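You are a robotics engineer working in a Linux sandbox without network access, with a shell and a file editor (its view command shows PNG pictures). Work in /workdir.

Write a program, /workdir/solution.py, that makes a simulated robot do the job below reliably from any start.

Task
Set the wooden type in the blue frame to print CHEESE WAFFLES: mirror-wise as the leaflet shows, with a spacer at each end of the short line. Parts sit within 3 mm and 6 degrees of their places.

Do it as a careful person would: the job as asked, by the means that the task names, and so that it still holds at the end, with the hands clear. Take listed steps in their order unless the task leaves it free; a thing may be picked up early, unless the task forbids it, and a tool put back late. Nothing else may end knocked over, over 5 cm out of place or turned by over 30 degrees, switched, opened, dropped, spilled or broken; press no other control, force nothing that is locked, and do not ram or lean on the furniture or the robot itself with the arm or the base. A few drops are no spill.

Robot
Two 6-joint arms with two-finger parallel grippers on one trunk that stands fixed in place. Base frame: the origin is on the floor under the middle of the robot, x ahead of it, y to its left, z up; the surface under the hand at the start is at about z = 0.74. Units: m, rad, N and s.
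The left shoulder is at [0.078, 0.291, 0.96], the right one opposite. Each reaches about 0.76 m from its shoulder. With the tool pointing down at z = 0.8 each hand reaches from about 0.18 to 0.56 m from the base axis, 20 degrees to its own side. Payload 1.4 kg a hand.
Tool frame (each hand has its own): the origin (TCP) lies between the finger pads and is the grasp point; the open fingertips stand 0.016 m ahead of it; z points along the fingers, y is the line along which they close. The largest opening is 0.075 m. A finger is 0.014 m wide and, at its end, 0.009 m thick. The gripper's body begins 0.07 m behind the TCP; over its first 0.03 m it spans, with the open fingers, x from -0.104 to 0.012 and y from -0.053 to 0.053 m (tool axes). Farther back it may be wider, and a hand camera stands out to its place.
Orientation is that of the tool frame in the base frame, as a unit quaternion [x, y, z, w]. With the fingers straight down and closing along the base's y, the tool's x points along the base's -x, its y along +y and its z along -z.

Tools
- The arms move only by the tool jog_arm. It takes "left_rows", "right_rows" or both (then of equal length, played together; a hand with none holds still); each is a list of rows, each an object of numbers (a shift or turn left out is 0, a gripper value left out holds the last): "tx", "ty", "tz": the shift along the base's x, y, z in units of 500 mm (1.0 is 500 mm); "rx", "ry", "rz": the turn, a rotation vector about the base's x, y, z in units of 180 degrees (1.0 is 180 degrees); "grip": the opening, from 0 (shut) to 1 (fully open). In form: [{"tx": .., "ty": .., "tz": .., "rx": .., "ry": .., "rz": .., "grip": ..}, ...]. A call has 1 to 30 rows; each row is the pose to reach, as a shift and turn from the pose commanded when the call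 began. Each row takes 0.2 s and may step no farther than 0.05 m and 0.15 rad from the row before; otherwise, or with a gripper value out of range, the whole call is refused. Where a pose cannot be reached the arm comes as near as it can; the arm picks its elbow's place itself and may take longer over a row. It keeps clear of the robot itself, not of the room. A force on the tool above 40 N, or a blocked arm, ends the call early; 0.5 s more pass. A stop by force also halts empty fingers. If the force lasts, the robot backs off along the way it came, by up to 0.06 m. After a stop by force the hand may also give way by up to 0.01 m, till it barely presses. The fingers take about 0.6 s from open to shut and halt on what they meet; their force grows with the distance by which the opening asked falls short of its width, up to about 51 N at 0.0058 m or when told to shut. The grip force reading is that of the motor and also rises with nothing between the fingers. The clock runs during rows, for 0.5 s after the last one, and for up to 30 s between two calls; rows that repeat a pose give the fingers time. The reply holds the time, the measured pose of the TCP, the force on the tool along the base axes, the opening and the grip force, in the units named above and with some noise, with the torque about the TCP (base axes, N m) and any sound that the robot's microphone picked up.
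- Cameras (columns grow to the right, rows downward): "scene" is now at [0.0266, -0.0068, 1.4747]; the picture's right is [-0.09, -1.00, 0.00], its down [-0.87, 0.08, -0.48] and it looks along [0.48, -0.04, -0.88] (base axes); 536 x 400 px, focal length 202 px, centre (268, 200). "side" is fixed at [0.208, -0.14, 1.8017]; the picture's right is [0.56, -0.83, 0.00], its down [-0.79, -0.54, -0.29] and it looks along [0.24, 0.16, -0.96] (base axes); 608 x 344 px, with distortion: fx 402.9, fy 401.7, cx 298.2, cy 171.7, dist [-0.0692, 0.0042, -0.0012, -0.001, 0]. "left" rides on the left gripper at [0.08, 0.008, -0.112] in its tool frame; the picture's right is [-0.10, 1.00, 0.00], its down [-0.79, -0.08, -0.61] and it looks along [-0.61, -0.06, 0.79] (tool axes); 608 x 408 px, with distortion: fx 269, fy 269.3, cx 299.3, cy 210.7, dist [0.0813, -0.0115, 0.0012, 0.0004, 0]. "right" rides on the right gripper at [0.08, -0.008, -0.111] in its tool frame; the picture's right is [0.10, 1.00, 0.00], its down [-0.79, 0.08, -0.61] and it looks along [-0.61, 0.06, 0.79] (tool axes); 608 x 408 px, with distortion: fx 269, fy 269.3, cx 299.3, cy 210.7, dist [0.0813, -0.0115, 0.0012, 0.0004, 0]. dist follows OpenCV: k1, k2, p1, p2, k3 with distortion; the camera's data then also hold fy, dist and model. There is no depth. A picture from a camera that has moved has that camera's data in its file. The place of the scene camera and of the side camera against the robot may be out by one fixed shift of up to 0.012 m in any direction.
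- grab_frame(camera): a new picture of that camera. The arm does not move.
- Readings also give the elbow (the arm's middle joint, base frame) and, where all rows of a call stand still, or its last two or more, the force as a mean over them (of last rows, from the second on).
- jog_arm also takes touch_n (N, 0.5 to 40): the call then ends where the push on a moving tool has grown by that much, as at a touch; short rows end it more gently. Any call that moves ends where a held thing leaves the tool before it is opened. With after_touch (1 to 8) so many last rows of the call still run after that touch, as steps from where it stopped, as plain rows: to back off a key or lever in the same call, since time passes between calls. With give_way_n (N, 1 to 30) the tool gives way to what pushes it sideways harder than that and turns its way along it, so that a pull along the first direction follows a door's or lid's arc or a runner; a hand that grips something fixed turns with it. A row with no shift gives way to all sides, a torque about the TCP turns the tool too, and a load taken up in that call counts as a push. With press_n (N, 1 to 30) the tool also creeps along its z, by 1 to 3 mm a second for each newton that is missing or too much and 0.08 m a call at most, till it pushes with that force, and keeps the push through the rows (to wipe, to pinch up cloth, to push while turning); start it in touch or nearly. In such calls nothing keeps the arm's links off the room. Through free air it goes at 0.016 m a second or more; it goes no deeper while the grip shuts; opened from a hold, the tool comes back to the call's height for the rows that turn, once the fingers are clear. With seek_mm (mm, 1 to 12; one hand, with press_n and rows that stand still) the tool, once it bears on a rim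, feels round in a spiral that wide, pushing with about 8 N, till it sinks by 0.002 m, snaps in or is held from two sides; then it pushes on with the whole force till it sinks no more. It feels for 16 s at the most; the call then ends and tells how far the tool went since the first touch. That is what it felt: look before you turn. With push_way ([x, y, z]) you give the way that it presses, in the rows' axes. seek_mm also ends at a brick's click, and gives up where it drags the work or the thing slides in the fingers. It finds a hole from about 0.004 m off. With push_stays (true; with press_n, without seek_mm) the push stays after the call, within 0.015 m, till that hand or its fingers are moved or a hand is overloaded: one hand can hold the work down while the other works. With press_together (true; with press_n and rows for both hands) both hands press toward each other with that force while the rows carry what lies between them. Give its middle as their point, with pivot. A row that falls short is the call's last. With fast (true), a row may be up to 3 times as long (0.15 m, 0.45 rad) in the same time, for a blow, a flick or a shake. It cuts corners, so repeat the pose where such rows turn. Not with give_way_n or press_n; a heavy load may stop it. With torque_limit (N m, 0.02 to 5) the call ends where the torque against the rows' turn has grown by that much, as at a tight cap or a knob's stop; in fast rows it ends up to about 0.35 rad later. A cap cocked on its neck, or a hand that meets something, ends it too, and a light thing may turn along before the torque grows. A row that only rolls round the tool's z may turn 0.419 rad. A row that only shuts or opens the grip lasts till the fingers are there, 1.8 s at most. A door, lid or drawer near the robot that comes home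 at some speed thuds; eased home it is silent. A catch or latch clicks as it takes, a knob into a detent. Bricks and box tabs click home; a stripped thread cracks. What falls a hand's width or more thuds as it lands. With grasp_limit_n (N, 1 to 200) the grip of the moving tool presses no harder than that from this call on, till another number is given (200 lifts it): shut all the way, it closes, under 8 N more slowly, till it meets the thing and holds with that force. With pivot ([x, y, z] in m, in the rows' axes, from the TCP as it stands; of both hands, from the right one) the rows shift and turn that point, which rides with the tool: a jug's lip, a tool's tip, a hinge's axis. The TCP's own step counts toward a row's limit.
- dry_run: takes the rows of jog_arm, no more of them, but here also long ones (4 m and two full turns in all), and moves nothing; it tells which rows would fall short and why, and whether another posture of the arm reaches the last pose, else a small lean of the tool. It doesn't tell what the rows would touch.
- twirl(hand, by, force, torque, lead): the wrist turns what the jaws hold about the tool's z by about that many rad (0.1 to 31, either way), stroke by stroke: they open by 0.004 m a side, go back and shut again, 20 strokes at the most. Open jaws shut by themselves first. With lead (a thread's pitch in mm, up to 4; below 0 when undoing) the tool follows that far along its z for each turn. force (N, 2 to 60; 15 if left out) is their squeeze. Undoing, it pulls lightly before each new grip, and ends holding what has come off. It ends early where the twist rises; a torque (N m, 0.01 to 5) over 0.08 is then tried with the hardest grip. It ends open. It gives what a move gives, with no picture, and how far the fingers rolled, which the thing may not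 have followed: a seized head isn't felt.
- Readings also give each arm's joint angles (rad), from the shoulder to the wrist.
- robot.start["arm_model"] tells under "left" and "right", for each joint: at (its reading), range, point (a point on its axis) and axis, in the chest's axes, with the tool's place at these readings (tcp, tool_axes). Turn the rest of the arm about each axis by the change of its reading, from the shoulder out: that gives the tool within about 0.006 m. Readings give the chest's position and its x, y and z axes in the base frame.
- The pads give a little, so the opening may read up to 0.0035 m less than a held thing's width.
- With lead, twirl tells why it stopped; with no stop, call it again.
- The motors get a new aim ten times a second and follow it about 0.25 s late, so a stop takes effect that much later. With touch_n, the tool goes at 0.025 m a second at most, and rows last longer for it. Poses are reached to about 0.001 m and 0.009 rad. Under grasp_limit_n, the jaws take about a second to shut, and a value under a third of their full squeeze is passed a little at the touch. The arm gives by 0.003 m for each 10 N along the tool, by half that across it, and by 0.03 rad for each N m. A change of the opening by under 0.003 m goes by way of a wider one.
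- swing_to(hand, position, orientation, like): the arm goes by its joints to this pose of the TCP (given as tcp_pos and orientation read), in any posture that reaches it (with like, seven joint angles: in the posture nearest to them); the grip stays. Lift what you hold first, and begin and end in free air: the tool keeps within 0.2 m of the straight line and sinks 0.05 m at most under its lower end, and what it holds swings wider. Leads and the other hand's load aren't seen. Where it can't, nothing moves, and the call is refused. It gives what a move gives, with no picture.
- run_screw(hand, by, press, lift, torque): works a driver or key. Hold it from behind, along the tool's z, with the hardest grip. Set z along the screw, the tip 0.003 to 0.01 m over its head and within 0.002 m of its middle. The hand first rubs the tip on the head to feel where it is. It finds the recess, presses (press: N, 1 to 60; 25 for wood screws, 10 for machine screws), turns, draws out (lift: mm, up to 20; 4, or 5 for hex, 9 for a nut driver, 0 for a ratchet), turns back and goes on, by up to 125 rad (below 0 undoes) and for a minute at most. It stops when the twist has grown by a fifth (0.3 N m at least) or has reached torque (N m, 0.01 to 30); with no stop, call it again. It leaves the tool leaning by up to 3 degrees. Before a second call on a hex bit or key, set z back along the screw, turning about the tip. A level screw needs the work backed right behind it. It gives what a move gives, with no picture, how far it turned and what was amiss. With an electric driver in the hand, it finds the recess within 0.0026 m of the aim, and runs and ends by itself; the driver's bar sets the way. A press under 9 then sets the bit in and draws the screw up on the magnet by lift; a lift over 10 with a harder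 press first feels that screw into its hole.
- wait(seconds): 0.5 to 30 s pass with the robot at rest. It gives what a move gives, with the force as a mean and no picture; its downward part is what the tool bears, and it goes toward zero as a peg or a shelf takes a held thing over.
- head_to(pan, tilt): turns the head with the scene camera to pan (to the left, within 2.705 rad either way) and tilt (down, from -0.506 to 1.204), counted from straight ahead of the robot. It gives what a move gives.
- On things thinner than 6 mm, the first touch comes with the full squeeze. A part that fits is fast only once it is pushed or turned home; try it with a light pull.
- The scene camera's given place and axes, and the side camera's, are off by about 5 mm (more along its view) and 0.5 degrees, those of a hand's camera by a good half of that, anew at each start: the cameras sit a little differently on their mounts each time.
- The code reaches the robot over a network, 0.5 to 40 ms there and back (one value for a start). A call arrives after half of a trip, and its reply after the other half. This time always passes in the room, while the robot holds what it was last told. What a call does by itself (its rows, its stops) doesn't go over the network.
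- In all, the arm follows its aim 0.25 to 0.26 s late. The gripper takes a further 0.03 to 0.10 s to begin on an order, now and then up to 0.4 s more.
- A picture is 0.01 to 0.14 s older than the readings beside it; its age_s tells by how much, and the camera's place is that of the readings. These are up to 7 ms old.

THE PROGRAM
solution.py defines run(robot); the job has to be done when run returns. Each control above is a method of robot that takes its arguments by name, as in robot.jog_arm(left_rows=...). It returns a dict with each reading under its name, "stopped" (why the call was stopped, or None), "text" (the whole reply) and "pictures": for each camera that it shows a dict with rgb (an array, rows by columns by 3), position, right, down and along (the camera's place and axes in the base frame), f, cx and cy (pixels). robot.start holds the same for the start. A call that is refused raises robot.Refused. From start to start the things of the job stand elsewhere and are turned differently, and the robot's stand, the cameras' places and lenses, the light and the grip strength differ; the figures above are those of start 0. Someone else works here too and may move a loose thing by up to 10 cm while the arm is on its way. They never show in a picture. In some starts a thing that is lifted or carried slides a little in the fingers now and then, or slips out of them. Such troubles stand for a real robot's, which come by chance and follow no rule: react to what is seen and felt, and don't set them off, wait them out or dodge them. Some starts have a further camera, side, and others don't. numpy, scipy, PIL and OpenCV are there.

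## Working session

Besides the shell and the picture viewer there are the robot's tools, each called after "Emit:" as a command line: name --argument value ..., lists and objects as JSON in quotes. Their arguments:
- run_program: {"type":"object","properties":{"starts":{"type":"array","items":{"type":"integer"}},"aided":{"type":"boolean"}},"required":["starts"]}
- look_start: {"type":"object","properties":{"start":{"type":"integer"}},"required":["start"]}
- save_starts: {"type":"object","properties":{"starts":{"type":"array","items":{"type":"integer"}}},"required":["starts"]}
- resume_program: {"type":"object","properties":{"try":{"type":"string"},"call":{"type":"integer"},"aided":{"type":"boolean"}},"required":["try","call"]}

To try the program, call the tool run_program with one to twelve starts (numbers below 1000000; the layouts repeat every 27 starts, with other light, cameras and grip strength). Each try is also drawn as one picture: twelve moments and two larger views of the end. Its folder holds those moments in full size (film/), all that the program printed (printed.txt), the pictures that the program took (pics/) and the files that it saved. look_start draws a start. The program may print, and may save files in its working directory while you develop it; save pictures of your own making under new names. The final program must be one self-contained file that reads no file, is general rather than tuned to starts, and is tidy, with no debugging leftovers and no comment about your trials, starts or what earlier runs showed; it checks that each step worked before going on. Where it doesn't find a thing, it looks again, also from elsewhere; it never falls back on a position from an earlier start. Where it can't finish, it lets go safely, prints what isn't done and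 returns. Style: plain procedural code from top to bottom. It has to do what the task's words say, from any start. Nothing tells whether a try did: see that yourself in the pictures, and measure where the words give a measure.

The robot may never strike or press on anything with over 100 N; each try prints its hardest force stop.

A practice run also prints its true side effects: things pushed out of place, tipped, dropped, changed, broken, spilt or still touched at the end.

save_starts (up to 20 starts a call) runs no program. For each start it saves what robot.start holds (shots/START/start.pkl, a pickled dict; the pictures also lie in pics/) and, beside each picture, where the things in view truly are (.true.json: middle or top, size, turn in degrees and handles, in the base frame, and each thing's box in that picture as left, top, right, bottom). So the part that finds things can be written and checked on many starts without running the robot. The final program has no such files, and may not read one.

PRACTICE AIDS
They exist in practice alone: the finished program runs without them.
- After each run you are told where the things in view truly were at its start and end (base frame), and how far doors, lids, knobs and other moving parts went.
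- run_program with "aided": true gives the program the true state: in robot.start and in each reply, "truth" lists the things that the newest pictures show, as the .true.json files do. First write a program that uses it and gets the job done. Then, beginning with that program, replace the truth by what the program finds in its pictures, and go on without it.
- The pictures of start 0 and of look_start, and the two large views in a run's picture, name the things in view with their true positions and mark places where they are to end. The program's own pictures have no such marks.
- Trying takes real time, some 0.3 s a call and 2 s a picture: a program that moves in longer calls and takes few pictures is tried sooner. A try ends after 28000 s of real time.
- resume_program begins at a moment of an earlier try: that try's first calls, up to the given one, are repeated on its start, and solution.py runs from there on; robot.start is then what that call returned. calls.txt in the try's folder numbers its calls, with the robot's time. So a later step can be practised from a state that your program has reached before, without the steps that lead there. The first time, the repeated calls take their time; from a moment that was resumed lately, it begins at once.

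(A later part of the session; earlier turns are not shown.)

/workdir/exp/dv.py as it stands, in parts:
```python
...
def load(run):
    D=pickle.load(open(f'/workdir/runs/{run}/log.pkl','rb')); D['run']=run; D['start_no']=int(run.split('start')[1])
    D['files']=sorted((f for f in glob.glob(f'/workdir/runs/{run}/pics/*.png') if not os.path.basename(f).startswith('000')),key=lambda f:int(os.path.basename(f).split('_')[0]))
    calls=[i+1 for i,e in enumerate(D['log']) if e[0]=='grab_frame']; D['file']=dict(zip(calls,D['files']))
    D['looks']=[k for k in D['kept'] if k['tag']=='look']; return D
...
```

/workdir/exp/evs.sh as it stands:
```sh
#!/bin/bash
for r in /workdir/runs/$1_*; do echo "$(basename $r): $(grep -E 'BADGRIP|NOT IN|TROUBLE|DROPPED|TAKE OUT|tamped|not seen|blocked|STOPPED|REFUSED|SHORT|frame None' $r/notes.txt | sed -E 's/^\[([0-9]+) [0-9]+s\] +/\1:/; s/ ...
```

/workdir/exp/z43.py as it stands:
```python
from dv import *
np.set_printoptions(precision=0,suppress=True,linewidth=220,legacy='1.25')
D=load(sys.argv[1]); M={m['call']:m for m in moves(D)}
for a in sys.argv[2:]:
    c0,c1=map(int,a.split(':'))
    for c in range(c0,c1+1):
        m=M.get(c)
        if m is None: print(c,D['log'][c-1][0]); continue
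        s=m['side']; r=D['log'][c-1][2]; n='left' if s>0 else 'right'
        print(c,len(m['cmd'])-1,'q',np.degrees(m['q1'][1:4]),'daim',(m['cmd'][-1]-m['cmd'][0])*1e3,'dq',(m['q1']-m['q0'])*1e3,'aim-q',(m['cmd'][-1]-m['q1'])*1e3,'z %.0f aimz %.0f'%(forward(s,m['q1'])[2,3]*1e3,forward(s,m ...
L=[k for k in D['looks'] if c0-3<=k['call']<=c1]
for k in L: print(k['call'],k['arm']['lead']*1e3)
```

Emit:
run_program --starts '[631,633,634,635,636,638,640,641,643,644,645,647]'

```text
start 631: the program ran to its end; ended at 1123 s after 626 calls; force stops 0; side effects: none; picture: runs/031_start631/film.png
truly, at the start (base frame, m): type frame middle [0.447, -0.089, 0.751], turned -97.0 degrees; letter c block middle [0.59, -0.493, 0.752], turned 120.0 degrees; letter h block middle [0.359, -0.466, 0.752], turned 157.0 degrees; letter e block middle [0.549, -0.181, 0.752], turned -177.0 degrees; letter e block middle [0.559, -0.028, 0.752], turned 169.0 degrees; letter s block middle [0.445, -0.373, 0.757], turned 143.0 degrees; letter e block middle [0.407, 0.274, 0.752], turned 160.0 degrees; letter w block middle [0.702, 0.023, 0.752], turned 117.0 degrees; letter a block middle [0.622, 0.098, 0.752], turned -68.0 degrees; letter f block middle [0.591, -0.251, 0.752], turned -30.0 degrees; letter f block middle [0.34, 0.011, 0.752], turned 149.0 degrees; letter l block middle [0.434, -0.285, 0.757], turned 134.0 degrees; letter e block middle [0.416, 0.147, 0.757], turned -163.0 degrees; letter s block middle [0.586, -0.101, 0.752], turned 114.0 degrees; metal spacer middle [0.331, -0.153, 0.75], turned 77.0 degrees; metal spacer middle [0.469, 0.133, 0.755], turned -5.0 degrees
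truly, at the end (base frame, m): type frame middle [0.447, -0.089, 0.751], turned -97.0 degrees; letter c block middle [0.468, -0.148, 0.764], turned -97.0 degrees; letter h block middle [0.47, -0.126, 0.764], turned 83.0 degrees; letter e block middle [0.473, -0.104, 0.764], turned -96.0 degrees; letter e block middle [0.426, -0.043, 0.764], turned -97.0 degrees; letter s block middle [0.478, -0.06, 0.764], turned -96.0 degrees; letter e block middle [0.481, -0.038, 0.764], turned -96.0 degrees; letter w block middle [0.412, -0.152, 0.764], turned -97.0 degrees; letter a block middle [0.415, -0.13, 0.764], turned -97.0 degrees; letter f block middle [0.418, -0.108, 0.764], turned -97.0 degrees; letter f block middle [0.42, -0.087, 0.764], turned -97.0 degrees; letter l block middle [0.423, -0.065, 0.764], turned -97.0 degrees; letter e block middle [0.475, -0.082, 0.764], turned -96.0 degrees; letter s block middle [0.428, -0.021, 0.764], turned -97.0 degrees; metal spacer middle [0.466, -0.164, 0.762], turned 83.0 degrees; metal spacer middle [0.482, -0.022, 0.762], turned -96.0 degrees
Both lines are set.

start 633: the program ran to its end; ended at 1130 s after 600 calls; force stops 0; side effects: none; picture: runs/031_start633/film.png
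truly, at the start (base frame, m): type frame middle [0.505, 0.029, 0.751], turned -102.0 degrees; letter c block middle [0.666, -0.355, 0.752], turned -58.0 degrees; letter h block middle [0.503, -0.2, 0.757], turned -158.0 degrees; letter e block middle [0.369, 0.236, 0.752], turned -26.0 degrees; letter e block middle [0.618, -0.004, 0.752], turned 164.0 degrees; letter s block middle [0.533, -0.279, 0.757], turned 164.0 degrees; letter e block middle [0.438, 0.234, 0.757], turned -69.0 degrees; letter w block middle [0.383, -0.001, 0.752], turned 99.0 degrees; letter a block middle [0.647, 0.064, 0.752], turned -143.0 degrees; letter f block middle [0.634, -0.213, 0.752], turned -149.0 degrees; letter f block middle [0.382, 0.097, 0.752], turned 5.0 degrees; letter l block middle [0.501, -0.404, 0.752], turned -74.0 degrees; letter e block middle [0.618, -0.069, 0.752], turned 127.0 degrees; letter s block middle [0.526, -0.113, 0.752], turned 89.0 degrees; metal spacer middle [0.445, -0.213, 0.755], turned -127.0 degrees; metal spacer middle [0.562, 0.223, 0.755], turned 22.0 degrees
truly, at the end (base frame, m): type frame middle [0.505, 0.029, 0.751], turned -102.0 degrees; letter c block middle [0.52, -0.031, 0.764], turned -102.0 degrees; letter h block middle [0.525, -0.01, 0.764], turned -102.0 degrees; letter e block middle [0.534, 0.034, 0.764], turned -102.0 degrees; letter e block middle [0.543, 0.077, 0.764], turned -101.0 degrees; letter s block middle [0.538, 0.055, 0.764], turned -102.0 degrees; letter e block middle [0.529, 0.012, 0.764], turned -102.0 degrees; letter w block middle [0.465, -0.031, 0.764], turned -102.0 degrees; letter a block middle [0.47, -0.009, 0.764], turned -102.0 degrees; letter f block middle [0.478, 0.034, 0.764], turned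 -102.0 degrees; letter f block middle [0.474, 0.012, 0.764], turned -102.0 degrees; letter l block middle [0.482, 0.055, 0.764], turned -102.0 degrees; letter e block middle [0.487, 0.077, 0.764], turned -102.0 degrees; letter s block middle [0.491, 0.099, 0.764], turned 78.0 degrees; metal spacer middle [0.517, -0.047, 0.762], turned -102.0 degrees; metal spacer middle [0.546, 0.093, 0.762], turned -101.0 degrees
Both lines are set.

start 634: the program ran to its end; ended at 1148 s after 631 calls; force stops 0; side effects: none; picture: runs/031_start634/film.png
truly, at the start (base frame, m): type frame middle [0.438, 0.039, 0.751], turned -91.0 degrees; letter c block middle [0.599, -0.334, 0.752], turned 2.0 degrees; letter h block middle [0.605, -0.04, 0.752], turned 131.0 degrees; letter e block middle [0.441, 0.354, 0.752], turned 172.0 degrees; letter e block middle [0.396, -0.19, 0.757], turned 47.0 degrees; letter s block middle [0.488, -0.406, 0.752], turned -14.0 degrees; letter e block middle [0.337, 0.088, 0.752], turned -73.0 degrees; letter w block middle [0.562, 0.412, 0.752], turned -148.0 degrees; letter a block middle [0.426, 0.199, 0.757], turned 176.0 degrees; letter f block middle [0.606, -0.226, 0.752], turned 144.0 degrees; letter f block middle [0.342, 0.022, 0.752], turned -161.0 degrees; letter l block middle [0.543, 0.046, 0.752], turned -150.0 degrees; letter e block middle [0.322, 0.18, 0.752], turned 37.0 degrees; letter s block middle [0.611, 0.103, 0.752], turned 29.0 degrees; metal spacer middle [0.477, -0.224, 0.755], turned -47.0 degrees; metal spacer middle [0.628, 0.247, 0.75], turned 93.0 degrees
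truly, at the end (base frame, m): type frame middle [0.438, 0.038, 0.751], turned -91.0 degrees; letter c block middle [0.464, -0.018, 0.764], turned -91.0 degrees; letter h block middle [0.464, 0.004, 0.764], turned 88.0 degrees; letter e block middle [0.465, 0.048, 0.764], turned -92.0 degrees; letter e block middle [0.412, 0.082, 0.764], turned -92.0 degrees; letter s block middle [0.466, 0.07, 0.764], turned 88.0 degrees; letter e block middle [0.465, 0.026, 0.764], turned -92.0 degrees; letter w block middle [0.41, -0.028, 0.764], turned -91.0 degrees; letter a block middle [0.41, -0.006, 0.764], turned -91.0 degrees; letter f block middle [0.411, 0.038, 0.764], turned -92.0 degrees; letter f block middle [0.411, 0.016, 0.764], turned -92.0 degrees; letter l block middle [0.412, 0.06, 0.764], turned -92.0 degrees; letter e block middle [0.466, 0.092, 0.764], turned -92.0 degrees; letter s block middle [0.412, 0.104, 0.764], turned -92.0 degrees; metal spacer middle [0.464, -0.035, 0.762], turned 89.0 degrees; metal spacer middle [0.467, 0.109, 0.762], turned -94.0 degrees
Both lines are set.

start 635: the program ran to its end; ended at 1105 s after 607 calls; force stops 0; side effects: none; picture: runs/031_start635/film.png
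truly, at the start (base frame, m): type frame middle [0.432, -0.151, 0.751], turned -92.0 degrees; letter c block middle [0.422, -0.554, 0.752], turned 77.0 degrees; letter h block middle [0.428, -0.427, 0.757], turned -150.0 degrees; letter e block middle [0.426, 0.065, 0.757], turned 12.0 degrees; letter e block middle [0.57, -0.412, 0.752], turned 12.0 degrees; letter s block middle [0.486, -0.587, 0.752], turned -98.0 degrees; letter e block middle [0.459, 0.247, 0.752], turned 177.0 degrees; letter w block middle [0.593, 0.042, 0.752], turned -36.0 degrees; letter a block middle [0.392, 0.224, 0.752], turned -46.0 degrees; letter f block middle [0.571, -0.197, 0.752], turned 51.0 degrees; letter f block middle [0.546, 0.225, 0.752], turned 89.0 degrees; letter l block middle [0.594, -0.264, 0.752], turned 151.0 degrees; letter e block middle [0.327, -0.046, 0.752], turned -176.0 degrees; letter s block middle [0.551, -0.134, 0.752], turned 165.0 degrees; metal spacer middle [0.386, -0.368, 0.755], turned 61.0 degrees; metal spacer middle [0.618, -0.037, 0.75], turned -89.0 degrees
truly, at the end (base frame, m): type frame middle [0.432, -0.151, 0.751], turned -92.0 degrees; letter c block middle [0.457, -0.208, 0.764], turned -92.0 degrees; letter h block middle [0.457, -0.186, 0.764], turned -92.0 degrees; letter e block middle [0.459, -0.142, 0.764], turned -92.0 degrees; letter e block middle [0.406, -0.107, 0.764], turned -92.0 degrees; letter s block middle [0.407, -0.085, 0.764], turned 88.0 degrees; letter e block middle [0.461, -0.098, 0.764], turned -92.0 degrees; letter w block middle [0.402, -0.217, 0.764], turned -92.0 degrees; letter a block middle [0.403, -0.195, 0.764], turned -92.0 degrees; letter f block middle [0.405, -0.151, 0.764], turned -92.0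 degrees; letter f block middle [0.404, -0.173, 0.764], turned -92.0 degrees; letter l block middle [0.405, -0.129, 0.764], turned -92.0 degrees; letter e block middle [0.458, -0.164, 0.764], turned -92.0 degrees; letter s block middle [0.46, -0.12, 0.764], turned -92.0 degrees; metal spacer middle [0.456, -0.225, 0.762], turned 88.0 degrees; metal spacer middle [0.461, -0.082, 0.762], turned -92.0 degrees
Both lines are set.

start 636: the program ran to its end; ended at 1147 s after 642 calls; force stops 1, the hardest at 40 N; side effects: none; picture: runs/031_start636/film.png
truly, at the start (base frame, m): type frame middle [0.51, -0.112, 0.751], turned -93.0 degrees; letter c block middle [0.48, -0.244, 0.752], turned 20.0 degrees; letter h block middle [0.586, -0.255, 0.752], turned -39.0 degrees; letter e block middle [0.451, 0.137, 0.757], turned -177.0 degrees; letter e block middle [0.461, -0.317, 0.757], turned 32.0 degrees; letter s block middle [0.662, -0.081, 0.752], turned -45.0 degrees; letter e block middle [0.669, -0.16, 0.752], turned 169.0 degrees; letter w block middle [0.491, 0.083, 0.757], turned -66.0 degrees; letter a block middle [0.436, 0.053, 0.757], turned 4.0 degrees; letter f block middle [0.609, -0.158, 0.752], turned -93.0 degrees; letter f block middle [0.376, -0.044, 0.752], turned -154.0 degrees; letter l block middle [0.45, -0.39, 0.757], turned 114.0 degrees; letter e block middle [0.45, 0.227, 0.752], turned 61.0 degrees; letter s block middle [0.708, -0.484, 0.752], turned 176.0 degrees; metal spacer middle [0.403, -0.243, 0.75], turned -107.0 degrees; metal spacer middle [0.55, 0.24, 0.75], turned -83.0 degrees
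truly, at the end (base frame, m): type frame middle [0.51, -0.112, 0.751], turned -93.0 degrees; letter c block middle [0.534, -0.169, 0.764], turned -93.0 degrees; letter h block middle [0.536, -0.147, 0.764], turned 87.0 degrees; letter e block middle [0.538, -0.103, 0.764], turned -93.0 degrees; letter e block middle [0.537, -0.125, 0.764], turned -93.0 degrees; letter s block middle [0.487, -0.046, 0.764], turned -93.0 degrees; letter e block middle [0.486, -0.068, 0.764], turned -93.0 degrees; letter w block middle [0.481, -0.178, 0.764], turned -93.0 degrees; letter a block middle [0.482, -0.156, 0.764], turned -93.0 degrees; letter f block middle [0.484, -0.112, 0.764], turned -93.0 degrees; letter f block middle [0.483, -0.134, 0.764], turned -93.0 degrees; letter l block middle [0.485, -0.09, 0.764], turned -93.0 degrees; letter e block middle [0.54, -0.059, 0.764], turned -94.0 degrees; letter s block middle [0.539, -0.081, 0.764], turned -93.0 degrees; metal spacer middle [0.533, -0.186, 0.762], turned -93.0 degrees; metal spacer middle [0.541, -0.043, 0.762], turned -95.0 degrees
Both lines are set.

start 638: the program ran to its end; ended at 1022 s after 570 calls; force stops 0; side effects: none; picture: runs/031_start638/film.png
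truly, at the start (base frame, m): type frame middle [0.362, -0.188, 0.751], turned 82.0 degrees; letter c block middle [0.377, -0.379, 0.757], turned 82.0 degrees; letter h block middle [0.513, -0.236, 0.752], turned -117.0 degrees; letter e block middle [0.242, -0.175, 0.752], turned 140.0 degrees; letter e block middle [0.262, -0.533, 0.752], turned 131.0 degrees; letter s block middle [0.504, -0.116, 0.752], turned 167.0 degrees; letter e block middle [0.627, 0.14, 0.752], turned 3.0 degrees; letter w block middle [0.302, 0.034, 0.757], turned -120.0 degrees; letter a block middle [0.535, 0.153, 0.752], turned -140.0 degrees; letter f block middle [0.305, -0.36, 0.757], turned 84.0 degrees; letter f block middle [0.383, 0.095, 0.757], turned -129.0 degrees; letter l block middle [0.495, -0.477, 0.752], turned 114.0 degrees; letter e block middle [0.491, -0.015, 0.752], turned 130.0 degrees; letter s block middle [0.53, -0.355, 0.752], turned 68.0 degrees; metal spacer middle [0.262, -0.245, 0.75], turned -27.0 degrees; metal spacer middle [0.317, 0.256, 0.75], turned 41.0 degrees
truly, at the end (base frame, m): type frame middle [0.362, -0.188, 0.751], turned 82.0 degrees; letter c block middle [0.381, -0.247, 0.764], turned -98.0 degrees; letter h block middle [0.384, -0.226, 0.764], turned -98.0 degrees; letter e block middle [0.39, -0.182, 0.764], turned -98.0 degrees; letter e block middle [0.387, -0.204, 0.764], turned -98.0 degrees; letter s block middle [0.344, -0.12, 0.764], turned -98.0 degrees; letter e block middle [0.341, -0.142, 0.764], turned -98.0 degrees; letter w block middle [0.326, -0.251, 0.764], turned -98.0 degrees; letter a block middle [0.329, -0.229, 0.764], turned -98.0 degrees; letter f block middle [0.332, -0.207, 0.764], turned -98.0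 degrees; letter f block middle [0.335, -0.186, 0.764], turned -98.0 degrees; letter l block middle [0.338, -0.164, 0.764], turned -98.0 degrees; letter e block middle [0.396, -0.138, 0.764], turned -98.0 degrees; letter s block middle [0.393, -0.16, 0.764], turned -98.0 degrees; metal spacer middle [0.398, -0.122, 0.762], turned -98.0 degrees; metal spacer middle [0.379, -0.264, 0.762], turned -98.0 degrees
Both lines are set.

start 640: the program ran to its end; ended at 1163 s after 623 calls; force stops 0; side effects: none; picture: runs/031_start640/film.png
truly, at the start (base frame, m): type frame middle [0.436, -0.164, 0.751], turned -89.0 degrees; letter c block middle [0.348, -0.503, 0.752], turned -13.0 degrees; letter h block middle [0.316, -0.421, 0.752], turned 65.0 degrees; letter e block middle [0.322, 0.044, 0.752], turned -86.0 degrees; letter e block middle [0.589, -0.166, 0.752], turned 84.0 degrees; letter s block middle [0.625, -0.407, 0.752], turned 36.0 degrees; letter e block middle [0.622, -0.102, 0.752], turned 98.0 degrees; letter w block middle [0.399, 0.262, 0.752], turned -12.0 degrees; letter a block middle [0.326, -0.069, 0.752], turned -39.0 degrees; letter f block middle [0.537, -0.105, 0.752], turned 58.0 degrees; letter f block middle [0.341, 0.232, 0.752], turned -36.0 degrees; letter l block middle [0.437, -0.382, 0.757], turned 108.0 degrees; letter e block middle [0.564, 0.248, 0.752], turned 69.0 degrees; letter s block middle [0.495, -0.399, 0.757], turned 50.0 degrees; metal spacer middle [0.348, -0.217, 0.75], turned -44.0 degrees; metal spacer middle [0.608, 0.033, 0.75], turned -1.0 degrees
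truly, at the end (base frame, m): type frame middle [0.436, -0.164, 0.751], turned -89.0 degrees; letter c block middle [0.464, -0.22, 0.764], turned -89.0 degrees; letter h block middle [0.464, -0.197, 0.764], turned -89.0 degrees; letter e block middle [0.464, -0.175, 0.764], turned -89.0 degrees; letter e block middle [0.463, -0.153, 0.764], turned -89.0 degrees; letter s block middle [0.408, -0.099, 0.764], turned 91.0 degrees; letter e block middle [0.462, -0.109, 0.764], turned -89.0 degrees; letter w block middle [0.41, -0.231, 0.764], turned -89.0 degrees; letter a block middle [0.41, -0.209, 0.764], turned -89.0 degrees; letter f block middle [0.41, -0.187, 0.764], turned -89.0 degrees; letter f block middle [0.409, -0.165, 0.764], turned -89.0 degrees; letter l block middle [0.409, -0.143, 0.764], turned -89.0 degrees; letter e block middle [0.409, -0.121, 0.764], turned -89.0 degrees; letter s block middle [0.463, -0.131, 0.764], turned 91.0 degrees; metal spacer middle [0.464, -0.236, 0.762], turned -89.0 degrees; metal spacer middle [0.462, -0.092, 0.762], turned 91.0 degrees
Both lines are set.

start 641: the program ran to its end; ended at 964 s after 525 calls; force stops 0; side effects: none; picture: runs/031_start641/film.png
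truly, at the start (base frame, m): type frame middle [0.402, -0.005, 0.751], turned 95.0 degrees; letter c block middle [0.537, -0.135, 0.752], turned -172.0 degrees; letter h block middle [0.475, -0.418, 0.752], turned -26.0 degrees; letter e block middle [0.529, -0.039, 0.752], turned -104.0 degrees; letter e block middle [0.265, -0.185, 0.752], turned -70.0 degrees; letter s block middle [0.55, -0.346, 0.752], turned 35.0 degrees; letter e block middle [0.311, 0.188, 0.757], turned 9.0 degrees; letter w block middle [0.326, 0.365, 0.752], turned -124.0 degrees; letter a block middle [0.295, 0.041, 0.752], turned 78.0 degrees; letter f block middle [0.574, -0.236, 0.752], turned -131.0 degrees; letter f block middle [0.467, 0.377, 0.752], turned 81.0 degrees; letter l block middle [0.37, -0.407, 0.752], turned 58.0 degrees; letter e block middle [0.63, 0.211, 0.752], turned -146.0 degrees; letter s block middle [0.266, -0.286, 0.752], turned -126.0 degrees; metal spacer middle [0.311, -0.091, 0.75], turned 4.0 degrees; metal spacer middle [0.545, 0.362, 0.75], turned -26.0 degrees
truly, at the end (base frame, m): type frame middle [0.402, -0.005, 0.751], turned 95.0 degrees; letter c block middle [0.433, -0.058, 0.764], turned -85.0 degrees; letter h block middle [0.432, -0.036, 0.764], turned 95.0 degrees; letter e block middle [0.429, -0.015, 0.764], turned -86.0 degrees; letter e block middle [0.424, 0.051, 0.764], turned -86.0 degrees; letter s block middle [0.426, 0.029, 0.764], turned 94.0 degrees; letter e block middle [0.428, 0.007, 0.764], turned -86.0 degrees; letter w block middle [0.38, -0.074, 0.764], turned -85.0 degrees; letter a block middle [0.379, -0.052, 0.764], turned -85.0 degrees; letter f block middle [0.375, -0.008, 0.764], turned -85.0 degrees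; letter f block middle [0.377, -0.03, 0.764], turned -85.0 degrees; letter l block middle [0.373, 0.014, 0.764], turned -85.0 degrees; letter e block middle [0.371, 0.036, 0.764], turned -85.0 degrees; letter s block middle [0.37, 0.058, 0.764], turned -85.0 degrees; metal spacer middle [0.435, -0.075, 0.762], turned 95.0 degrees; metal spacer middle [0.422, 0.068, 0.762], turned -86.0 degrees
Both lines are set.

start 643: the program ran to its end; ended at 1127 s after 621 calls; force stops 0; side effects: none; picture: runs/031_start643/film.png
truly, at the start (base frame, m): type frame middle [0.503, -0.127, 0.751], turned -66.0 degrees; letter c block middle [0.485, -0.487, 0.752], turned -174.0 degrees; letter h block middle [0.658, -0.317, 0.752], turned -159.0 degrees; letter e block middle [0.37, -0.016, 0.752], turned -114.0 degrees; letter e block middle [0.424, -0.511, 0.752], turned -120.0 degrees; letter s block middle [0.537, -0.365, 0.757], turned -20.0 degrees; letter e block middle [0.533, 0.288, 0.752], turned -126.0 degrees; letter w block middle [0.655, -0.118, 0.752], turned -43.0 degrees; letter a block middle [0.627, -0.024, 0.752], turned 82.0 degrees; letter f block middle [0.371, -0.308, 0.752], turned -38.0 degrees; letter f block middle [0.499, 0.339, 0.752], turned 137.0 degrees; letter l block middle [0.63, -0.186, 0.752], turned 20.0 degrees; letter e block middle [0.363, 0.162, 0.752], turned 157.0 degrees; letter s block middle [0.45, -0.392, 0.757], turned 81.0 degrees; metal spacer middle [0.495, -0.312, 0.755], turned 61.0 degrees; metal spacer middle [0.665, 0.25, 0.75], turned 3.0 degrees
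truly, at the end (base frame, m): type frame middle [0.503, -0.127, 0.751], turned -66.0 degrees; letter c block middle [0.55, -0.167, 0.764], turned -66.0 degrees; letter h block middle [0.542, -0.147, 0.764], turned -66.0 degrees; letter e block middle [0.533, -0.127, 0.764], turned -66.0 degrees; letter e block middle [0.524, -0.107, 0.764], turned -66.0 degrees; letter s block middle [0.452, -0.078, 0.764], turned -66.0 degrees; letter e block middle [0.461, -0.098, 0.764], turned -66.0 degrees; letter w block middle [0.505, -0.199, 0.764], turned -66.0 degrees; letter a block middle [0.496, -0.179, 0.764], turned -66.0 degrees; letter f block middle [0.488, -0.159, 0.764], turned -66.0 degrees; letter f block middle [0.479, -0.139, 0.764], turned -66.0 degrees; letter l block middle [0.47, -0.118, 0.764], turned -66.0 degrees; letter e block middle [0.507, -0.067, 0.764], turned -66.0 degrees; letter s block middle [0.515, -0.087, 0.764], turned -66.0 degrees; metal spacer middle [0.557, -0.183, 0.762], turned 114.0 degrees; metal spacer middle [0.499, -0.051, 0.762], turned -65.0 degrees
Both lines are set.

start 644: the program ran to its end; ended at 964 s after 542 calls; force stops 0; side effects: none; picture: runs/031_start644/film.png
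truly, at the start (base frame, m): type frame middle [0.388, -0.15, 0.751], turned -90.0 degrees; letter c block middle [0.283, -0.234, 0.752], turned 14.0 degrees; letter h block middle [0.276, -0.49, 0.752], turned 135.0 degrees; letter e block middle [0.382, 0.044, 0.757], turned 120.0 degrees; letter e block middle [0.441, -0.027, 0.752], turned -82.0 degrees; letter s block middle [0.508, -0.187, 0.752], turned 32.0 degrees; letter e block middle [0.286, -0.088, 0.752], turned -27.0 degrees; letter w block middle [0.505, -0.052, 0.752], turned 45.0 degrees; letter a block middle [0.351, 0.262, 0.752], turned 130.0 degrees; letter f block middle [0.345, -0.335, 0.757], turned 39.0 degrees; letter f block middle [0.574, 0.047, 0.752], turned 17.0 degrees; letter l block middle [0.322, -0.5, 0.752], turned 6.0 degrees; letter e block middle [0.295, 0.218, 0.752], turned -174.0 degrees; letter s block middle [0.493, -0.268, 0.752], turned -78.0 degrees; metal spacer middle [0.358, -0.387, 0.755], turned -161.0 degrees; metal spacer middle [0.525, 0.207, 0.75], turned -173.0 degrees
truly, at the end (base frame, m): type frame middle [0.388, -0.15, 0.751], turned -90.0 degrees; letter c block middle [0.415, -0.206, 0.764], turned -90.0 degrees; letter h block middle [0.415, -0.184, 0.764], turned -90.0 degrees; letter e block middle [0.415, -0.162, 0.764], turned -90.0 degrees; letter e block middle [0.415, -0.096, 0.764], turned -90.0 degrees; letter s block middle [0.361, -0.085, 0.764], turned 90.0 degrees; letter e block middle [0.415, -0.14, 0.764], turned -90.0 degrees; letter w block middle [0.361, -0.217, 0.764], turned -90.0 degrees; letter a block middle [0.361, -0.195, 0.764], turned -90.0 degrees; letter f block middle [0.361, -0.173, 0.764], turned -90.0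 degrees; letter f block middle [0.361, -0.151, 0.764], turned -90.0 degrees; letter l block middle [0.361, -0.129, 0.764], turned -90.0 degrees; letter e block middle [0.361, -0.107, 0.764], turned -90.0 degrees; letter s block middle [0.415, -0.118, 0.764], turned 90.0 degrees; metal spacer middle [0.415, -0.223, 0.762], turned 90.0 degrees; metal spacer middle [0.415, -0.08, 0.762], turned 90.0 degrees
Both lines are set.

start 645: the program ran to its end; ended at 1128 s after 626 calls; force stops 0; side effects: none; picture: runs/031_start645/film.png
truly, at the start (base frame, m): type frame middle [0.45, -0.137, 0.751], turned -151.0 degrees; letter c block middle [0.361, -0.518, 0.752], turned -170.0 degrees; letter h block middle [0.529, -0.383, 0.757], turned -167.0 degrees; letter e block middle [0.319, 0.007, 0.752], turned 23.0 degrees; letter e block middle [0.488, -0.451, 0.757], turned 160.0 degrees; letter s block middle [0.623, -0.372, 0.752], turned 130.0 degrees; letter e block middle [0.381, 0.261, 0.752], turned -32.0 degrees; letter w block middle [0.418, 0.04, 0.757], turned -7.0 degrees; letter a block middle [0.481, 0.229, 0.752], turned 101.0 degrees; letter f block middle [0.416, -0.504, 0.752], turned 109.0 degrees; letter f block middle [0.435, 0.246, 0.752], turned -2.0 degrees; letter l block middle [0.463, -0.366, 0.757], turned 120.0 degrees; letter e block middle [0.614, 0.238, 0.752], turned -79.0 degrees; letter s block middle [0.408, -0.389, 0.757], turned -96.0 degrees; metal spacer middle [0.442, -0.44, 0.755], turned -29.0 degrees; metal spacer middle [0.505, 0.065, 0.755], turned 97.0 degrees
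truly, at the end (base frame, m): type frame middle [0.45, -0.137, 0.751], turned -151.0 degrees; letter c block middle [0.414, -0.188, 0.764], turned -151.0 degrees; letter h block middle [0.433, -0.177, 0.764], turned -151.0 degrees; letter e block middle [0.472, -0.155, 0.764], turned -151.0 degrees; letter e block middle [0.452, -0.166, 0.764], turned -151.0 degrees; letter s block middle [0.493, -0.081, 0.764], turned -151.0 degrees; letter e block middle [0.51, -0.134, 0.764], turned -151.0 degrees; letter w block middle [0.378, -0.146, 0.764], turned -151.0 degrees; letter a block middle [0.397, -0.135, 0.764], turned -151.0 degrees; letter f block middle [0.436, -0.113, 0.764], turned -151.0 degrees; letter f block middle [0.416, -0.124, 0.764], turned -151.0 degrees; letter l block middle [0.455, -0.103, 0.764], turned -151.0 degrees; letter e block middle [0.474, -0.092, 0.764], turned -151.0 degrees; letter s block middle [0.491, -0.145, 0.764], turned 29.0 degrees; metal spacer middle [0.4, -0.196, 0.762], turned 29.0 degrees; metal spacer middle [0.524, -0.125, 0.762], turned 29.0 degrees
Both lines are set.

start 647: the program ran to its end; ended at 970 s after 528 calls; force stops 0; side effects: none; picture: runs/031_start647/film.png
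truly, at the start (base frame, m): type frame middle [0.393, -0.01, 0.751], turned -90.0 degrees; letter c block middle [0.291, -0.053, 0.752], turned -59.0 degrees; letter h block middle [0.55, -0.255, 0.752], turned -40.0 degrees; letter e block middle [0.558, -0.084, 0.752], turned -17.0 degrees; letter e block middle [0.427, -0.301, 0.757], turned -145.0 degrees; letter s block middle [0.342, -0.41, 0.752], turned 49.0 degrees; letter e block middle [0.4, 0.229, 0.757], turned -73.0 degrees; letter w block middle [0.384, 0.363, 0.752], turned 58.0 degrees; letter a block middle [0.557, 0.168, 0.752], turned -162.0 degrees; letter f block middle [0.642, -0.315, 0.752], turned -132.0 degrees; letter f block middle [0.497, 0.027, 0.752], turned -162.0 degrees; letter l block middle [0.439, -0.222, 0.757], turned 179.0 degrees; letter e block middle [0.594, 0.218, 0.752], turned 172.0 degrees; letter s block middle [0.504, -0.099, 0.752], turned -136.0 degrees; metal spacer middle [0.326, -0.197, 0.755], turned -81.0 degrees; metal spacer middle [0.658, 0.194, 0.75], turned -82.0 degrees
truly, at the end (base frame, m): type frame middle [0.393, -0.01, 0.751], turned -90.0 degrees; letter c block middle [0.42, -0.066, 0.764], turned -90.0 degrees; letter h block middle [0.42, -0.044, 0.764], turned 90.0 degrees; letter e block middle [0.419, 0.044, 0.764], turned -90.0 degrees; letter e block middle [0.42, 0.0, 0.764], turned -90.0 degrees; letter s block middle [0.365, 0.054, 0.764], turned 90.0 degrees; letter e block middle [0.42, -0.022, 0.764], turned -90.0 degrees; letter w block middle [0.366, -0.078, 0.764], turned -90.0 degrees; letter a block middle [0.366, -0.056, 0.764], turned -90.0 degrees; letter f block middle [0.366, -0.012, 0.764], turned -90.0 degrees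; letter f block middle [0.366, -0.034, 0.764], turned -90.0 degrees; letter l block middle [0.365, 0.01, 0.764], turned -90.0 degrees; letter e block middle [0.366, 0.032, 0.764], turned -90.0 degrees; letter s block middle [0.419, 0.022, 0.764], turned -90.0 degrees; metal spacer middle [0.42, -0.083, 0.762], turned 90.0 degrees; metal spacer middle [0.419, 0.06, 0.762], turned 90.0 degrees
Both lines are set.
```

```bash
cd /workdir && cp -r src src_031 && ls runs/031_start638 runs/031_start638/film && exp/evs.sh 031; grep -n -B12 -A8 STOPPED runs/031_start636/notes.txt | cut -c1-220; cd exp; python3 z44.py 031 | tail -18; python3 z45.py | sed -n 1,34p
```

```text
runs/031_start638:
calls.txt
film
film.png
log.pkl
notes.txt
pics
printed.txt
solution.py

runs/031_start638/film:
00_0s.png
01_43s.png
02_74s.png
03_116s.png
04_187s.png
05_265s.png
06_328s.png
07_455s.png
08_631s.png
09_821s.png
10_916s.png
11_1022s.png
031_start631: 
031_start633: 78:not seen _ ;
031_start634: 532:not seen E ;612:frame None;
031_start635: 366:NOT IN;516:frame None;527:NOT IN;
031_start636: 225:STOPPED jog_arm stopped in row 4 (right hand): the force on the tool passed its limit at 40 N (the readings are from after the stop); the commanded pose is now the measured one;229:blocked ;229:BADGRIP;
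031_start638: 
031_start640: 214:not seen E ;408:NOT IN;
031_start641: 
031_start643: 569:frame None;600:frame None;616:TROUBLE;
031_start644: 
031_start645: 491:not seen F ;
031_start647: 
91-[208 379s]   frame [ -2.2  -1.   -1.1 -10.6   0.3   0.5]
92-[209 383s]    edge -4.3 -7.1 5.6
93-[210 385s]    edge -7.1 -1.7 -9.9
94-[211 387s]    edge -7.0 -0.6 -10.1
95-[212 391s]    edge -6.1 1.0 -11.3
96-[213 393s]    edge -7.1 -1.4 -11.2
97-[214 395s]    edge 1.0 -0.9 -11.5
98-[215 397s]    edge -1.2 -0.1 -12.3
99-[219 402s]   in place E 0.93 0.0 0.2
100-[219 402s] PLAN S right False 2.9038 [-39.   0.] 0.576 [ 0.6595 -0.1091]
101-[222 409s]   pinpoint 0.94 [ 1.  4. -5. 14.]
102-[224 416s]    settle [-0.7 -1.   0.3  2.9  0.8  3.6]
103:[225 417s] STOPPED jog_arm stopped in row 4 (right hand): the force on the tool passed its limit at 40 N (the readings are from after the stop); the commanded pose is now the measured one
104-[229 420s]   blocked [ 12.3   3.1 -38.7  22.3 -61.2  -2.2]
105-[229 420s]   gripped 44.7 [ 12.3   3.1 -38.7  22.3 -61.2  -2.2]
106-[229 420s] BADGRIP
107-[234 426s] PLAN S right False 3.1482 [-49.   0.] 0.602 [ 0.6886 -0.5163]
108-[237 433s]   pinpoint 0.9 [ -2.  -1.  -2. -27.]
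109-[239 440s]    settle [-2.2 -1.7 -0.7 -0.2  0.6 -2.7]
110-[240 441s]    settle [-0.9 -1.5 -0.3 -0.4  0.2 -1.8]
111-[243 445s]   gripped 26.8 [-0.9 -1.5 -0.8  0.   1.3 -1.8]
gripped 1 holding 0
 25  40  |               |               |               |               |               |              
 40  47  |    1  -47   0 |    6   27   8 |    7   -8  14 |    1   27   0 |    5  -26  10 |    3   10   5
 47  55  |    2  -49   4 |   21   20  10 |   20    9  24 |    5   52  16 |   12  -34  10 |   10   -3  15
 55  65  |   23  -41   6 |   84   24   8 |  104   -2  17 |   11   37  11 |   63  -27  12 |   54    2  10
 65  80  |   40  -37   7 |   55   24   7 |   74   -7  15 |   24   23  16 |   42  -25  10 |   58    2  10
 80 100  |  122  -34   6 |   30   23   5 |   62  -12  11 |   95   27  11 |  102  -27   9 |   61    5   9
100 125  |  105  -27   6 |   19   23   5 |   44   -7  10 |   75   24  10 |   68  -26   9 |   54    1   8
125 180  |   20  -20   8 |    4   17   7 |    5  -11   9 |   20   25   9 |   15  -28   6 |    7    6   7
gripped 1 holding 1
 25  40  |    1  -49   0 |               |    1   22   0 |               |               |    1  -12   0
 40  47  |    5  -50   7 |               |    4   11  15 |    1   20   0 |               |    5    4  16
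 47  55  |   23  -43  10 |    2   14  15 |   22   -1  21 |               |               |   25   -2  13
 55  65  |   85  -39   7 |   16   24   8 |   92   -6  16 |    7   28  10 |    6  -15  11 |  100    3  10
 65  80  |   73  -36   6 |   26   23   5 |   80   -8  14 |   23   28  14 |   28  -29  10 |   82    3  11
 80 100  |  104  -34   6 |   78   23   5 |   87   -7  10 |  102   26  10 |  171  -27   9 |   63    6   8
100 125  |  128  -29   5 |   57   22   4 |   66  -10  10 |   90   25   9 |  140  -28   9 |   60    4   8
125 180  |   27  -22   6 |   11   19   6 |   13   -7  12 |   19   23   6 |   28  -30   7 |   12    6   6
before none std [3.  5.  8.2 6.7 4.4 3.6] stretched [ 6.4 10.8  8.6] []
before tool std [3.  5.  8.2 6.7 4.  3.6] stretched [ 6.4 10.8  8.6] [ 0.4 -0.1 -0.1 -0.1  1.6  0.9]
before base std [3.1 4.9 8.  6.5 4.3 3.7] stretched [ 6.3 10.7  8.4] [ 0.7  0.2 -0.2  0.2 -1.4 -0.6]
before both std [3.1 4.9 8.  6.5 4.  3.7] stretched [ 6.3 10.6  8.4] [ 0.4 -0.1 -0.2 -0.   1.5  0.3  0.7  0.2 -0.3  0.3 -0.9  0.4]
after none std [ 3.8  6.4 13.4  9.7  4.4  4.1] stretched [ 8.3 18.3 11.7] []
after tool std [ 3.8  6.4 13.4  9.7  4.3  4.1] stretched [ 8.3 18.2 11.8] [ 0.2 -0.  -0.2  0.1  1.2 -0.6]
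after base std [ 3.8  6.4 13.2  9.6  4.3  4.1] stretched [ 8.4 18.  11.6] [-0.2  0.3 -3.9  0.5 -2.2  2. ]
after both std [ 3.8  6.4 13.2  9.6  4.3  4.1] stretched [ 8.3 17.9 11.6] [ 0.1 -0.1 -0.6  0.3  0.8  0.4 -0.1  0.3 -4.7  0.4 -1.9  2.2]
631 1 110 [ 0.6 -0.7  0.5] 7.8 -> 6.7
631 -1 396 [ 0.6 -0.3 -0.2] 11.0 -> 10.9
633 1 287 [-1.  -0.2  0.2] 8.0 -> 7.4
633 -1 181 [-0.3 -0.9 -0.1] 9.2 -> 8.7
634 1 289 [-0.1 -0.5 -0.3] 7.0 -> 6.9
634 -1 218 [ 0.3 -0.7 -0.3] 8.4 -> 8.3
635 1 80 [-1.2  0.1  0.2] 12.0 -> 10.9
635 -1 416 [0.4 0.  0.7] 7.2 -> 6.8
636 1 79 [-1.4 -3.4 -1. ] 13.0 -> 11.5
636 -1 439 [ 0.1  0.3 -0.2] 8.2 -> 8.2
638 1 64 [ 0.3 -0.5  1.2] 7.1 -> 5.8
638 -1 232 [ 0.3 -0.5  0.3] 7.5 -> 7.2
640 1 91 [-0.7  0.7 -1.6] 10.8 -> 8.3
640 -1 405 [ 0.2 -0.1  0.1] 8.6 -> 8.6
641 1 160 [-0.3 -0.5  0.2] 7.6 -> 7.4
641 -1 207 [ 0.3 -0.6 -0. ] 9.7 -> 9.6
643 1 112 [-0.3 -0.4  0.3] 9.3 -> 9.3
643 -1 357 [-0.3  0.4 -0.7] 7.8 -> 7.4
644 -1 297 [-0.3  1.1 -0.2] 10.0 -> 9.8
645 1 114 [-0.9  0.5 -0.7] 9.6 -> 7.8
645 -1 370 [0.1 0.3 0. ] 7.0 -> 7.0
647 1 164 [0.2 0.4 0.2] 6.1 -> 6.1
647 -1 264 [ 0.3 -1.3  0.6] 7.1 -> 6.6
[[-0.2  6.3  0.   0.   0. ]
 [-2.3 11.1 19.1 -1.5  5.7]
 [ 5.7 -2.6 21.5 -8.6  0. ]
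```

View /workdir/runs/031_start638/film.png

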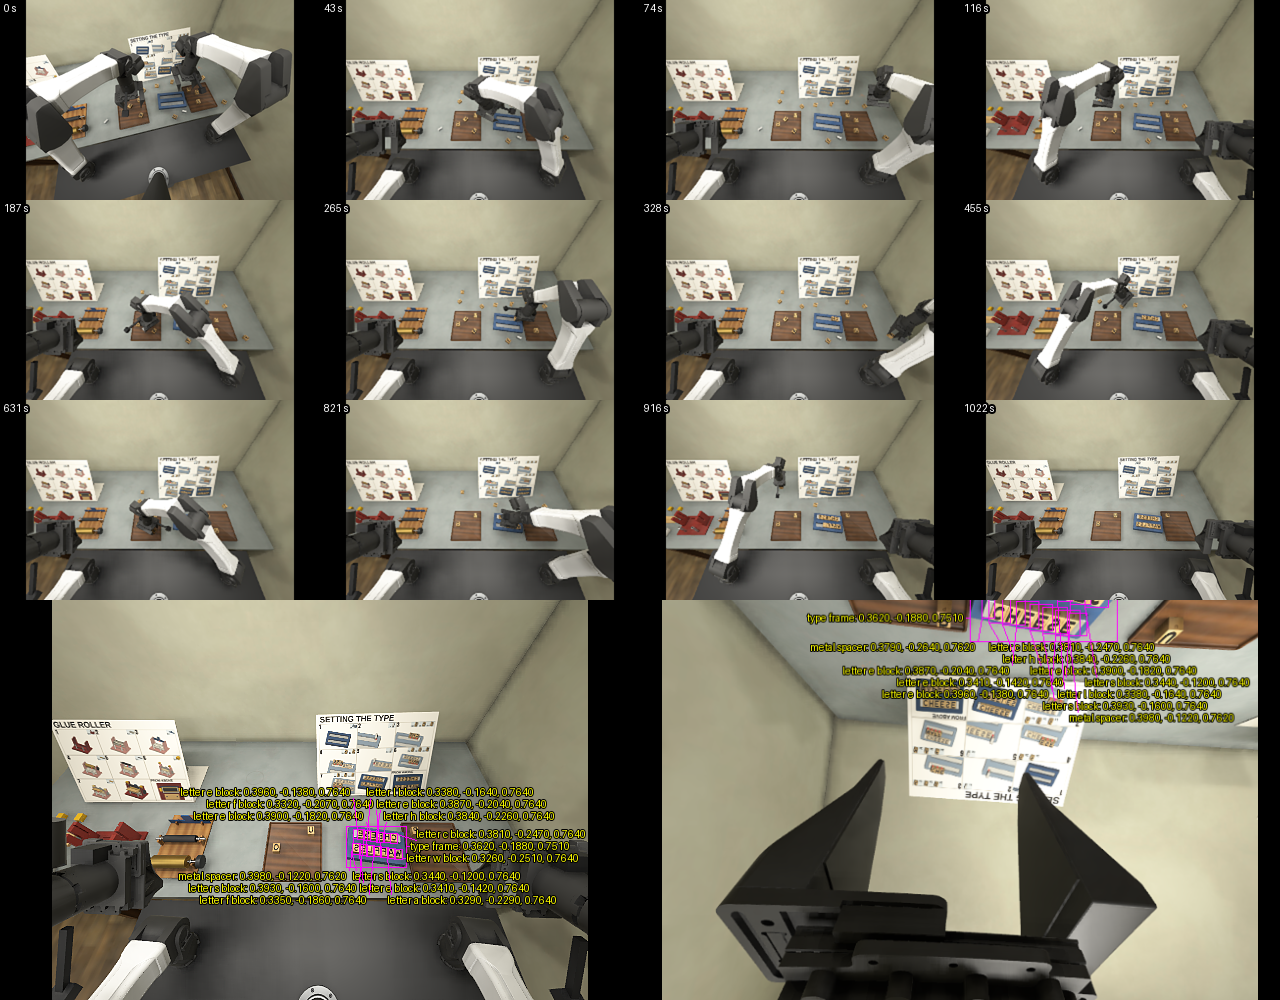

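```bash
cd /workdir/exp && python3 z44.py 030 >/dev/null; python3 z45.py | sed -n 5,32p; python3 z43.py 031_start636 220:230; python3 - <<'E'
from dv import *
D=load('031_start636')
for c in range(221,231):
    n,k,r=D['log'][c-1]
    if isinstance(r,dict) and 'right_force' in r: print(c,n,r['right_force'],r['right_moment'],r['right_tcp_pos'],r['right_joint angles'],r['stopped'] and 'STOP', [x for x in r if 'sound' in x or 'heard' in x])
E
grep -n -B10 -A22 TROUBLE ../runs/031_start643/notes.txt | cut -c1-200
```

```text
after none std [ 3.7  5.8 13.1 10.1  4.   4.6] stretched [ 7.4 18.  12.7] []
after tool std [ 3.7  5.8 13.  10.   4.1  4.7] stretched [ 7.3 17.8 12.6] [ 0.2  0.1  0.4 -0.4  1.5 -1.2]
after base std [ 3.7  5.8 12.7  9.9  4.   4.7] stretched [ 7.2 17.  12.5] [-0.4  0.1 -3.  -1.1 -1.8  1.8]
after both std [ 3.7  5.8 12.6  9.9  4.1  4.7] stretched [ 7.2 16.9 12.4] [ 0.2  0.1  0.3 -0.2  1.2 -0.4 -0.6  0.1 -2.6 -1.  -1.1  1.9]
541 1 93 [ 0.1  1.6 -0.5] 8.6 -> 7.6
541 -1 387 [-0.   0.7 -0.7] 8.7 -> 8.5
543 1 82 [ 0.1 -0.3  0.5] 9.0 -> 8.9
543 -1 351 [-0.3 -0.3  0.8] 7.2 -> 7.0
544 1 181 [0.2 0.9 0.8] 7.8 -> 7.4
544 -1 210 [0.3 1.1 0.5] 8.9 -> 7.7
546 1 155 [-0.4 -1.1  0.5] 7.4 -> 7.0
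546 -1 186 [ 0.3 -0.4  0.3] 5.9 -> 5.8
548 1 177 [-0.9 -0.2 -0.1] 10.5 -> 9.9
548 -1 172 [1.1 0.9 0.6] 8.6 -> 6.3
549 1 169 [-0.7 -1.6 -0.6] 6.9 -> 6.3
549 -1 307 [ 0.2 -0.8 -0.2] 7.3 -> 7.2
551 -1 253 [-0.1 -0.3  1.3] 8.0 -> 7.5
552 1 372 [-0.7  1.2 -1.6] 13.1 -> 10.5
552 -1 177 [0.1 0.6 0.6] 9.0 -> 8.8
577 1 118 [ 0.3 -0.2 -1.4] 7.9 -> 7.5
577 -1 369 [-0.  -0.1 -0.1] 7.8 -> 7.8
582 1 63 [-0.8 -2.4  0.2] 9.0 -> 8.1
582 -1 450 [ 0.1  0.8 -0.6] 8.3 -> 8.1
604 1 106 [-0.6  0.1 -1. ] 8.5 -> 7.6
604 -1 378 [ 0.6 -0.3  0.6] 7.5 -> 7.0
609 1 76 [-0.9 -1.5 -0.6] 8.1 -> 7.0
609 -1 419 [ 0.2 -0.5  0.2] 6.2 -> 6.2
[[  0.1   6.2   0.    0.    0. ]
220 swing_to
221 8 q [64. 45. 31.] daim [-127.  471. -776.  141.  -56. -538.] dq [-122.  433. -760.  132.  -44. -524.] aim-q [ -1.  36. -20.  12. -10. -13.] z 863 aimz 846 F [-16.  -4.   0.] gap 45
222 grab_frame
223 21 q [67. 43. 32.] daim [   5.  -40.   16.  -35.   -5. 1274.] dq [   9.   47.  -40.    7.    0. 1245.] aim-q [ -5. -51.  36. -30. -15.  16.] z 829 aimz 851 F [ 8.  3. -2.] gap 45
224 6 q [73. 40. 28.] daim [ 31. 178. -90. -69.  37.   7.] dq [ 15. 106. -49. -66.  13.  10.] aim-q [ 10.  22.  -4. -32.   9.  13.] z 789 aimz 781 F [-14.  -5.   2.] gap 45
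225 jog_arm
226 jog_arm
227 swing_to
228 swing_to
229 1 q [71. 36. 37.] daim [0. 0. 0. 0. 0. 0.] dq [ 0. -3. 18. -3.  0.  0.] aim-q [  2.  -4.   7. -13.   0.  -0.] z 812 aimz 813 F [1. 1. 0.] gap 45
230 4 q [66. 44. 32.] daim [ -15. -129.  154. -114.  -22.  -16.] dq [ -8. -86. 134. -98.  -8.  -4.] aim-q [ -5. -47.  27. -29. -14. -12.] z 827 aimz 849 F [14.  5.  0.] gap 45
219 [[ -5. -33. -14. -28. -14. -14.]
 [ 13.  23.  25.  12.  15.  17.]]
222 [[ -3. -33. -16. -28. -13. -14.]
 [ 13.  28.  25.  12.  15.  17.]]
221 jog_arm [-16.0, -3.9, 0.5] [0.0, -0.11, -0.06] [0.6944, -0.1052, 0.8632] [0.288, 1.114, 0.0, 0.792, 0.546, 1.272, -1.55] None []
223 jog_arm [8.1, 2.9, -2.4] [-0.11, 0.03, 0.0] [0.6501, -0.0815, 0.8282] [0.297, 1.161, 0.0, 0.752, 0.553, 1.272, -0.305] None []
224 jog_arm [-14.3, -5.2, 2.0] [-0.03, 0.14, 0.08] [0.6579, -0.0713, 0.7882] [0.312, 1.267, 0.0, 0.703, 0.487, 1.285, -0.295] None []
225 jog_arm [-0.2, -0.6, -0.5] [0.0, -0.04, 0.07] [0.6512, -0.0759, 0.7677] [0.307, 1.279, 0.0, 0.747, 0.457, 1.281, -0.304] STOP []
226 jog_arm [-0.4, -0.6, -2.9] [0.03, -0.14, 0.01] [0.6471, -0.0777, 0.8127] [0.307, 1.239, 0.0, 0.639, 0.635, 1.279, -0.305] None []
227 swing_to [-1.9, -0.3, -2.9] [0.04, -0.1, 0.05] [0.6462, -0.0785, 0.812] [0.307, 1.239, 0.0, 0.639, 0.641, 1.279, -0.305] None []
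228 swing_to [9.9, 3.2, 0.8] [-0.04, 0.11, -0.05] [0.6481, -0.0778, 0.8153] [0.305, 1.246, 0.0, 0.614, 0.651, 1.279, -0.305] None []
229 jog_arm [1.2, 0.7, 0.2] [-0.02, 0.06, 0.01] [0.6455, -0.078, 0.8116] [0.305, 1.243, 0.0, 0.632, 0.648, 1.279, -0.305] None []
230 jog_arm [14.0, 5.4, 0.3] [-0.05, 0.07, -0.13] [0.6482, -0.0815, 0.8279] [0.297, 1.157, 0.0, 0.766, 0.55, 1.271, -0.309] None []
317-[596 1074s]   gripped 26.8 [-1.2 -0.3  0.3  0.6  4.1 -3.3]
318-[600 1080s]   held 0.81 [ 0.2  0.1 -2.2  1.7 32.2 -0.2]
319-[600 1080s]   frame None
320-[606 1098s]    edge 2.5 -2.8 4.9
321-[607 1100s]    edge 2.5 -2.4 -7.4
322-[608 1102s]    edge 1.7 0.2 -8.0
323-[609 1106s]    edge 1.0 1.3 -8.7
324-[610 1107s]    edge 0.9 -0.6 -9.3
325-[611 1110s]    edge 1.8 0.0 -8.8
326-[612 1111s]    edge 1.4 0.6 -9.6
327:[616 1116s] TROUBLE
328-[618 1121s]   in place _ 0.9 -0.4 0.3
329-[618 1121s]   in place C 0.94 0.0 0.0
330-[618 1121s]   in place H 0.93 0.0 0.0
331-[618 1121s]   in place E 0.94 -0.2 0.0
332-[618 1121s]   in place E 0.89 0.0 0.0
333-[618 1121s]   in place S 0.52 0.4 -0.2
334-[618 1121s]   in place E 0.56 0.2 -0.2
335-[618 1121s]   in place _ 0.65 -0.6 0.0
336-[618 1121s]   in place W 0.92 -0.2 0.2
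337-[618 1121s]   in place A 0.94 0.0 -0.2
338-[618 1121s]   in place F 0.94 -0.2 0.2
339-[618 1121s]   in place F 0.94 0.0 0.2
340-[618 1121s]   in place L 0.95 0.0 0.6
341-[618 1121s]   in place E 0.94 0.2 0.0
342-[618 1121s]   in place S 0.94 0.6 -0.2
343-[618 1121s] PROOF [ 0.3  0.   0.   0.   0.   nan  nan  nan  0.2 -0.2  0.2  0.2  0.6  0.  -0.2]
344-[620 1124s]   in place _ 0.9 -0.7 -0.0
345-[620 1124s]   in place C 0.96 0.2 -0.2
346-[620 1124s]   in place H 0.95 0.0 -0.2
347-[620 1124s]   in place E 0.95 -0.2 -0.4
348-[620 1124s]   in place E 0.96 -0.2 -0.4
349-[620 1124s]   in place S 0.96 0.2 -0.2
```

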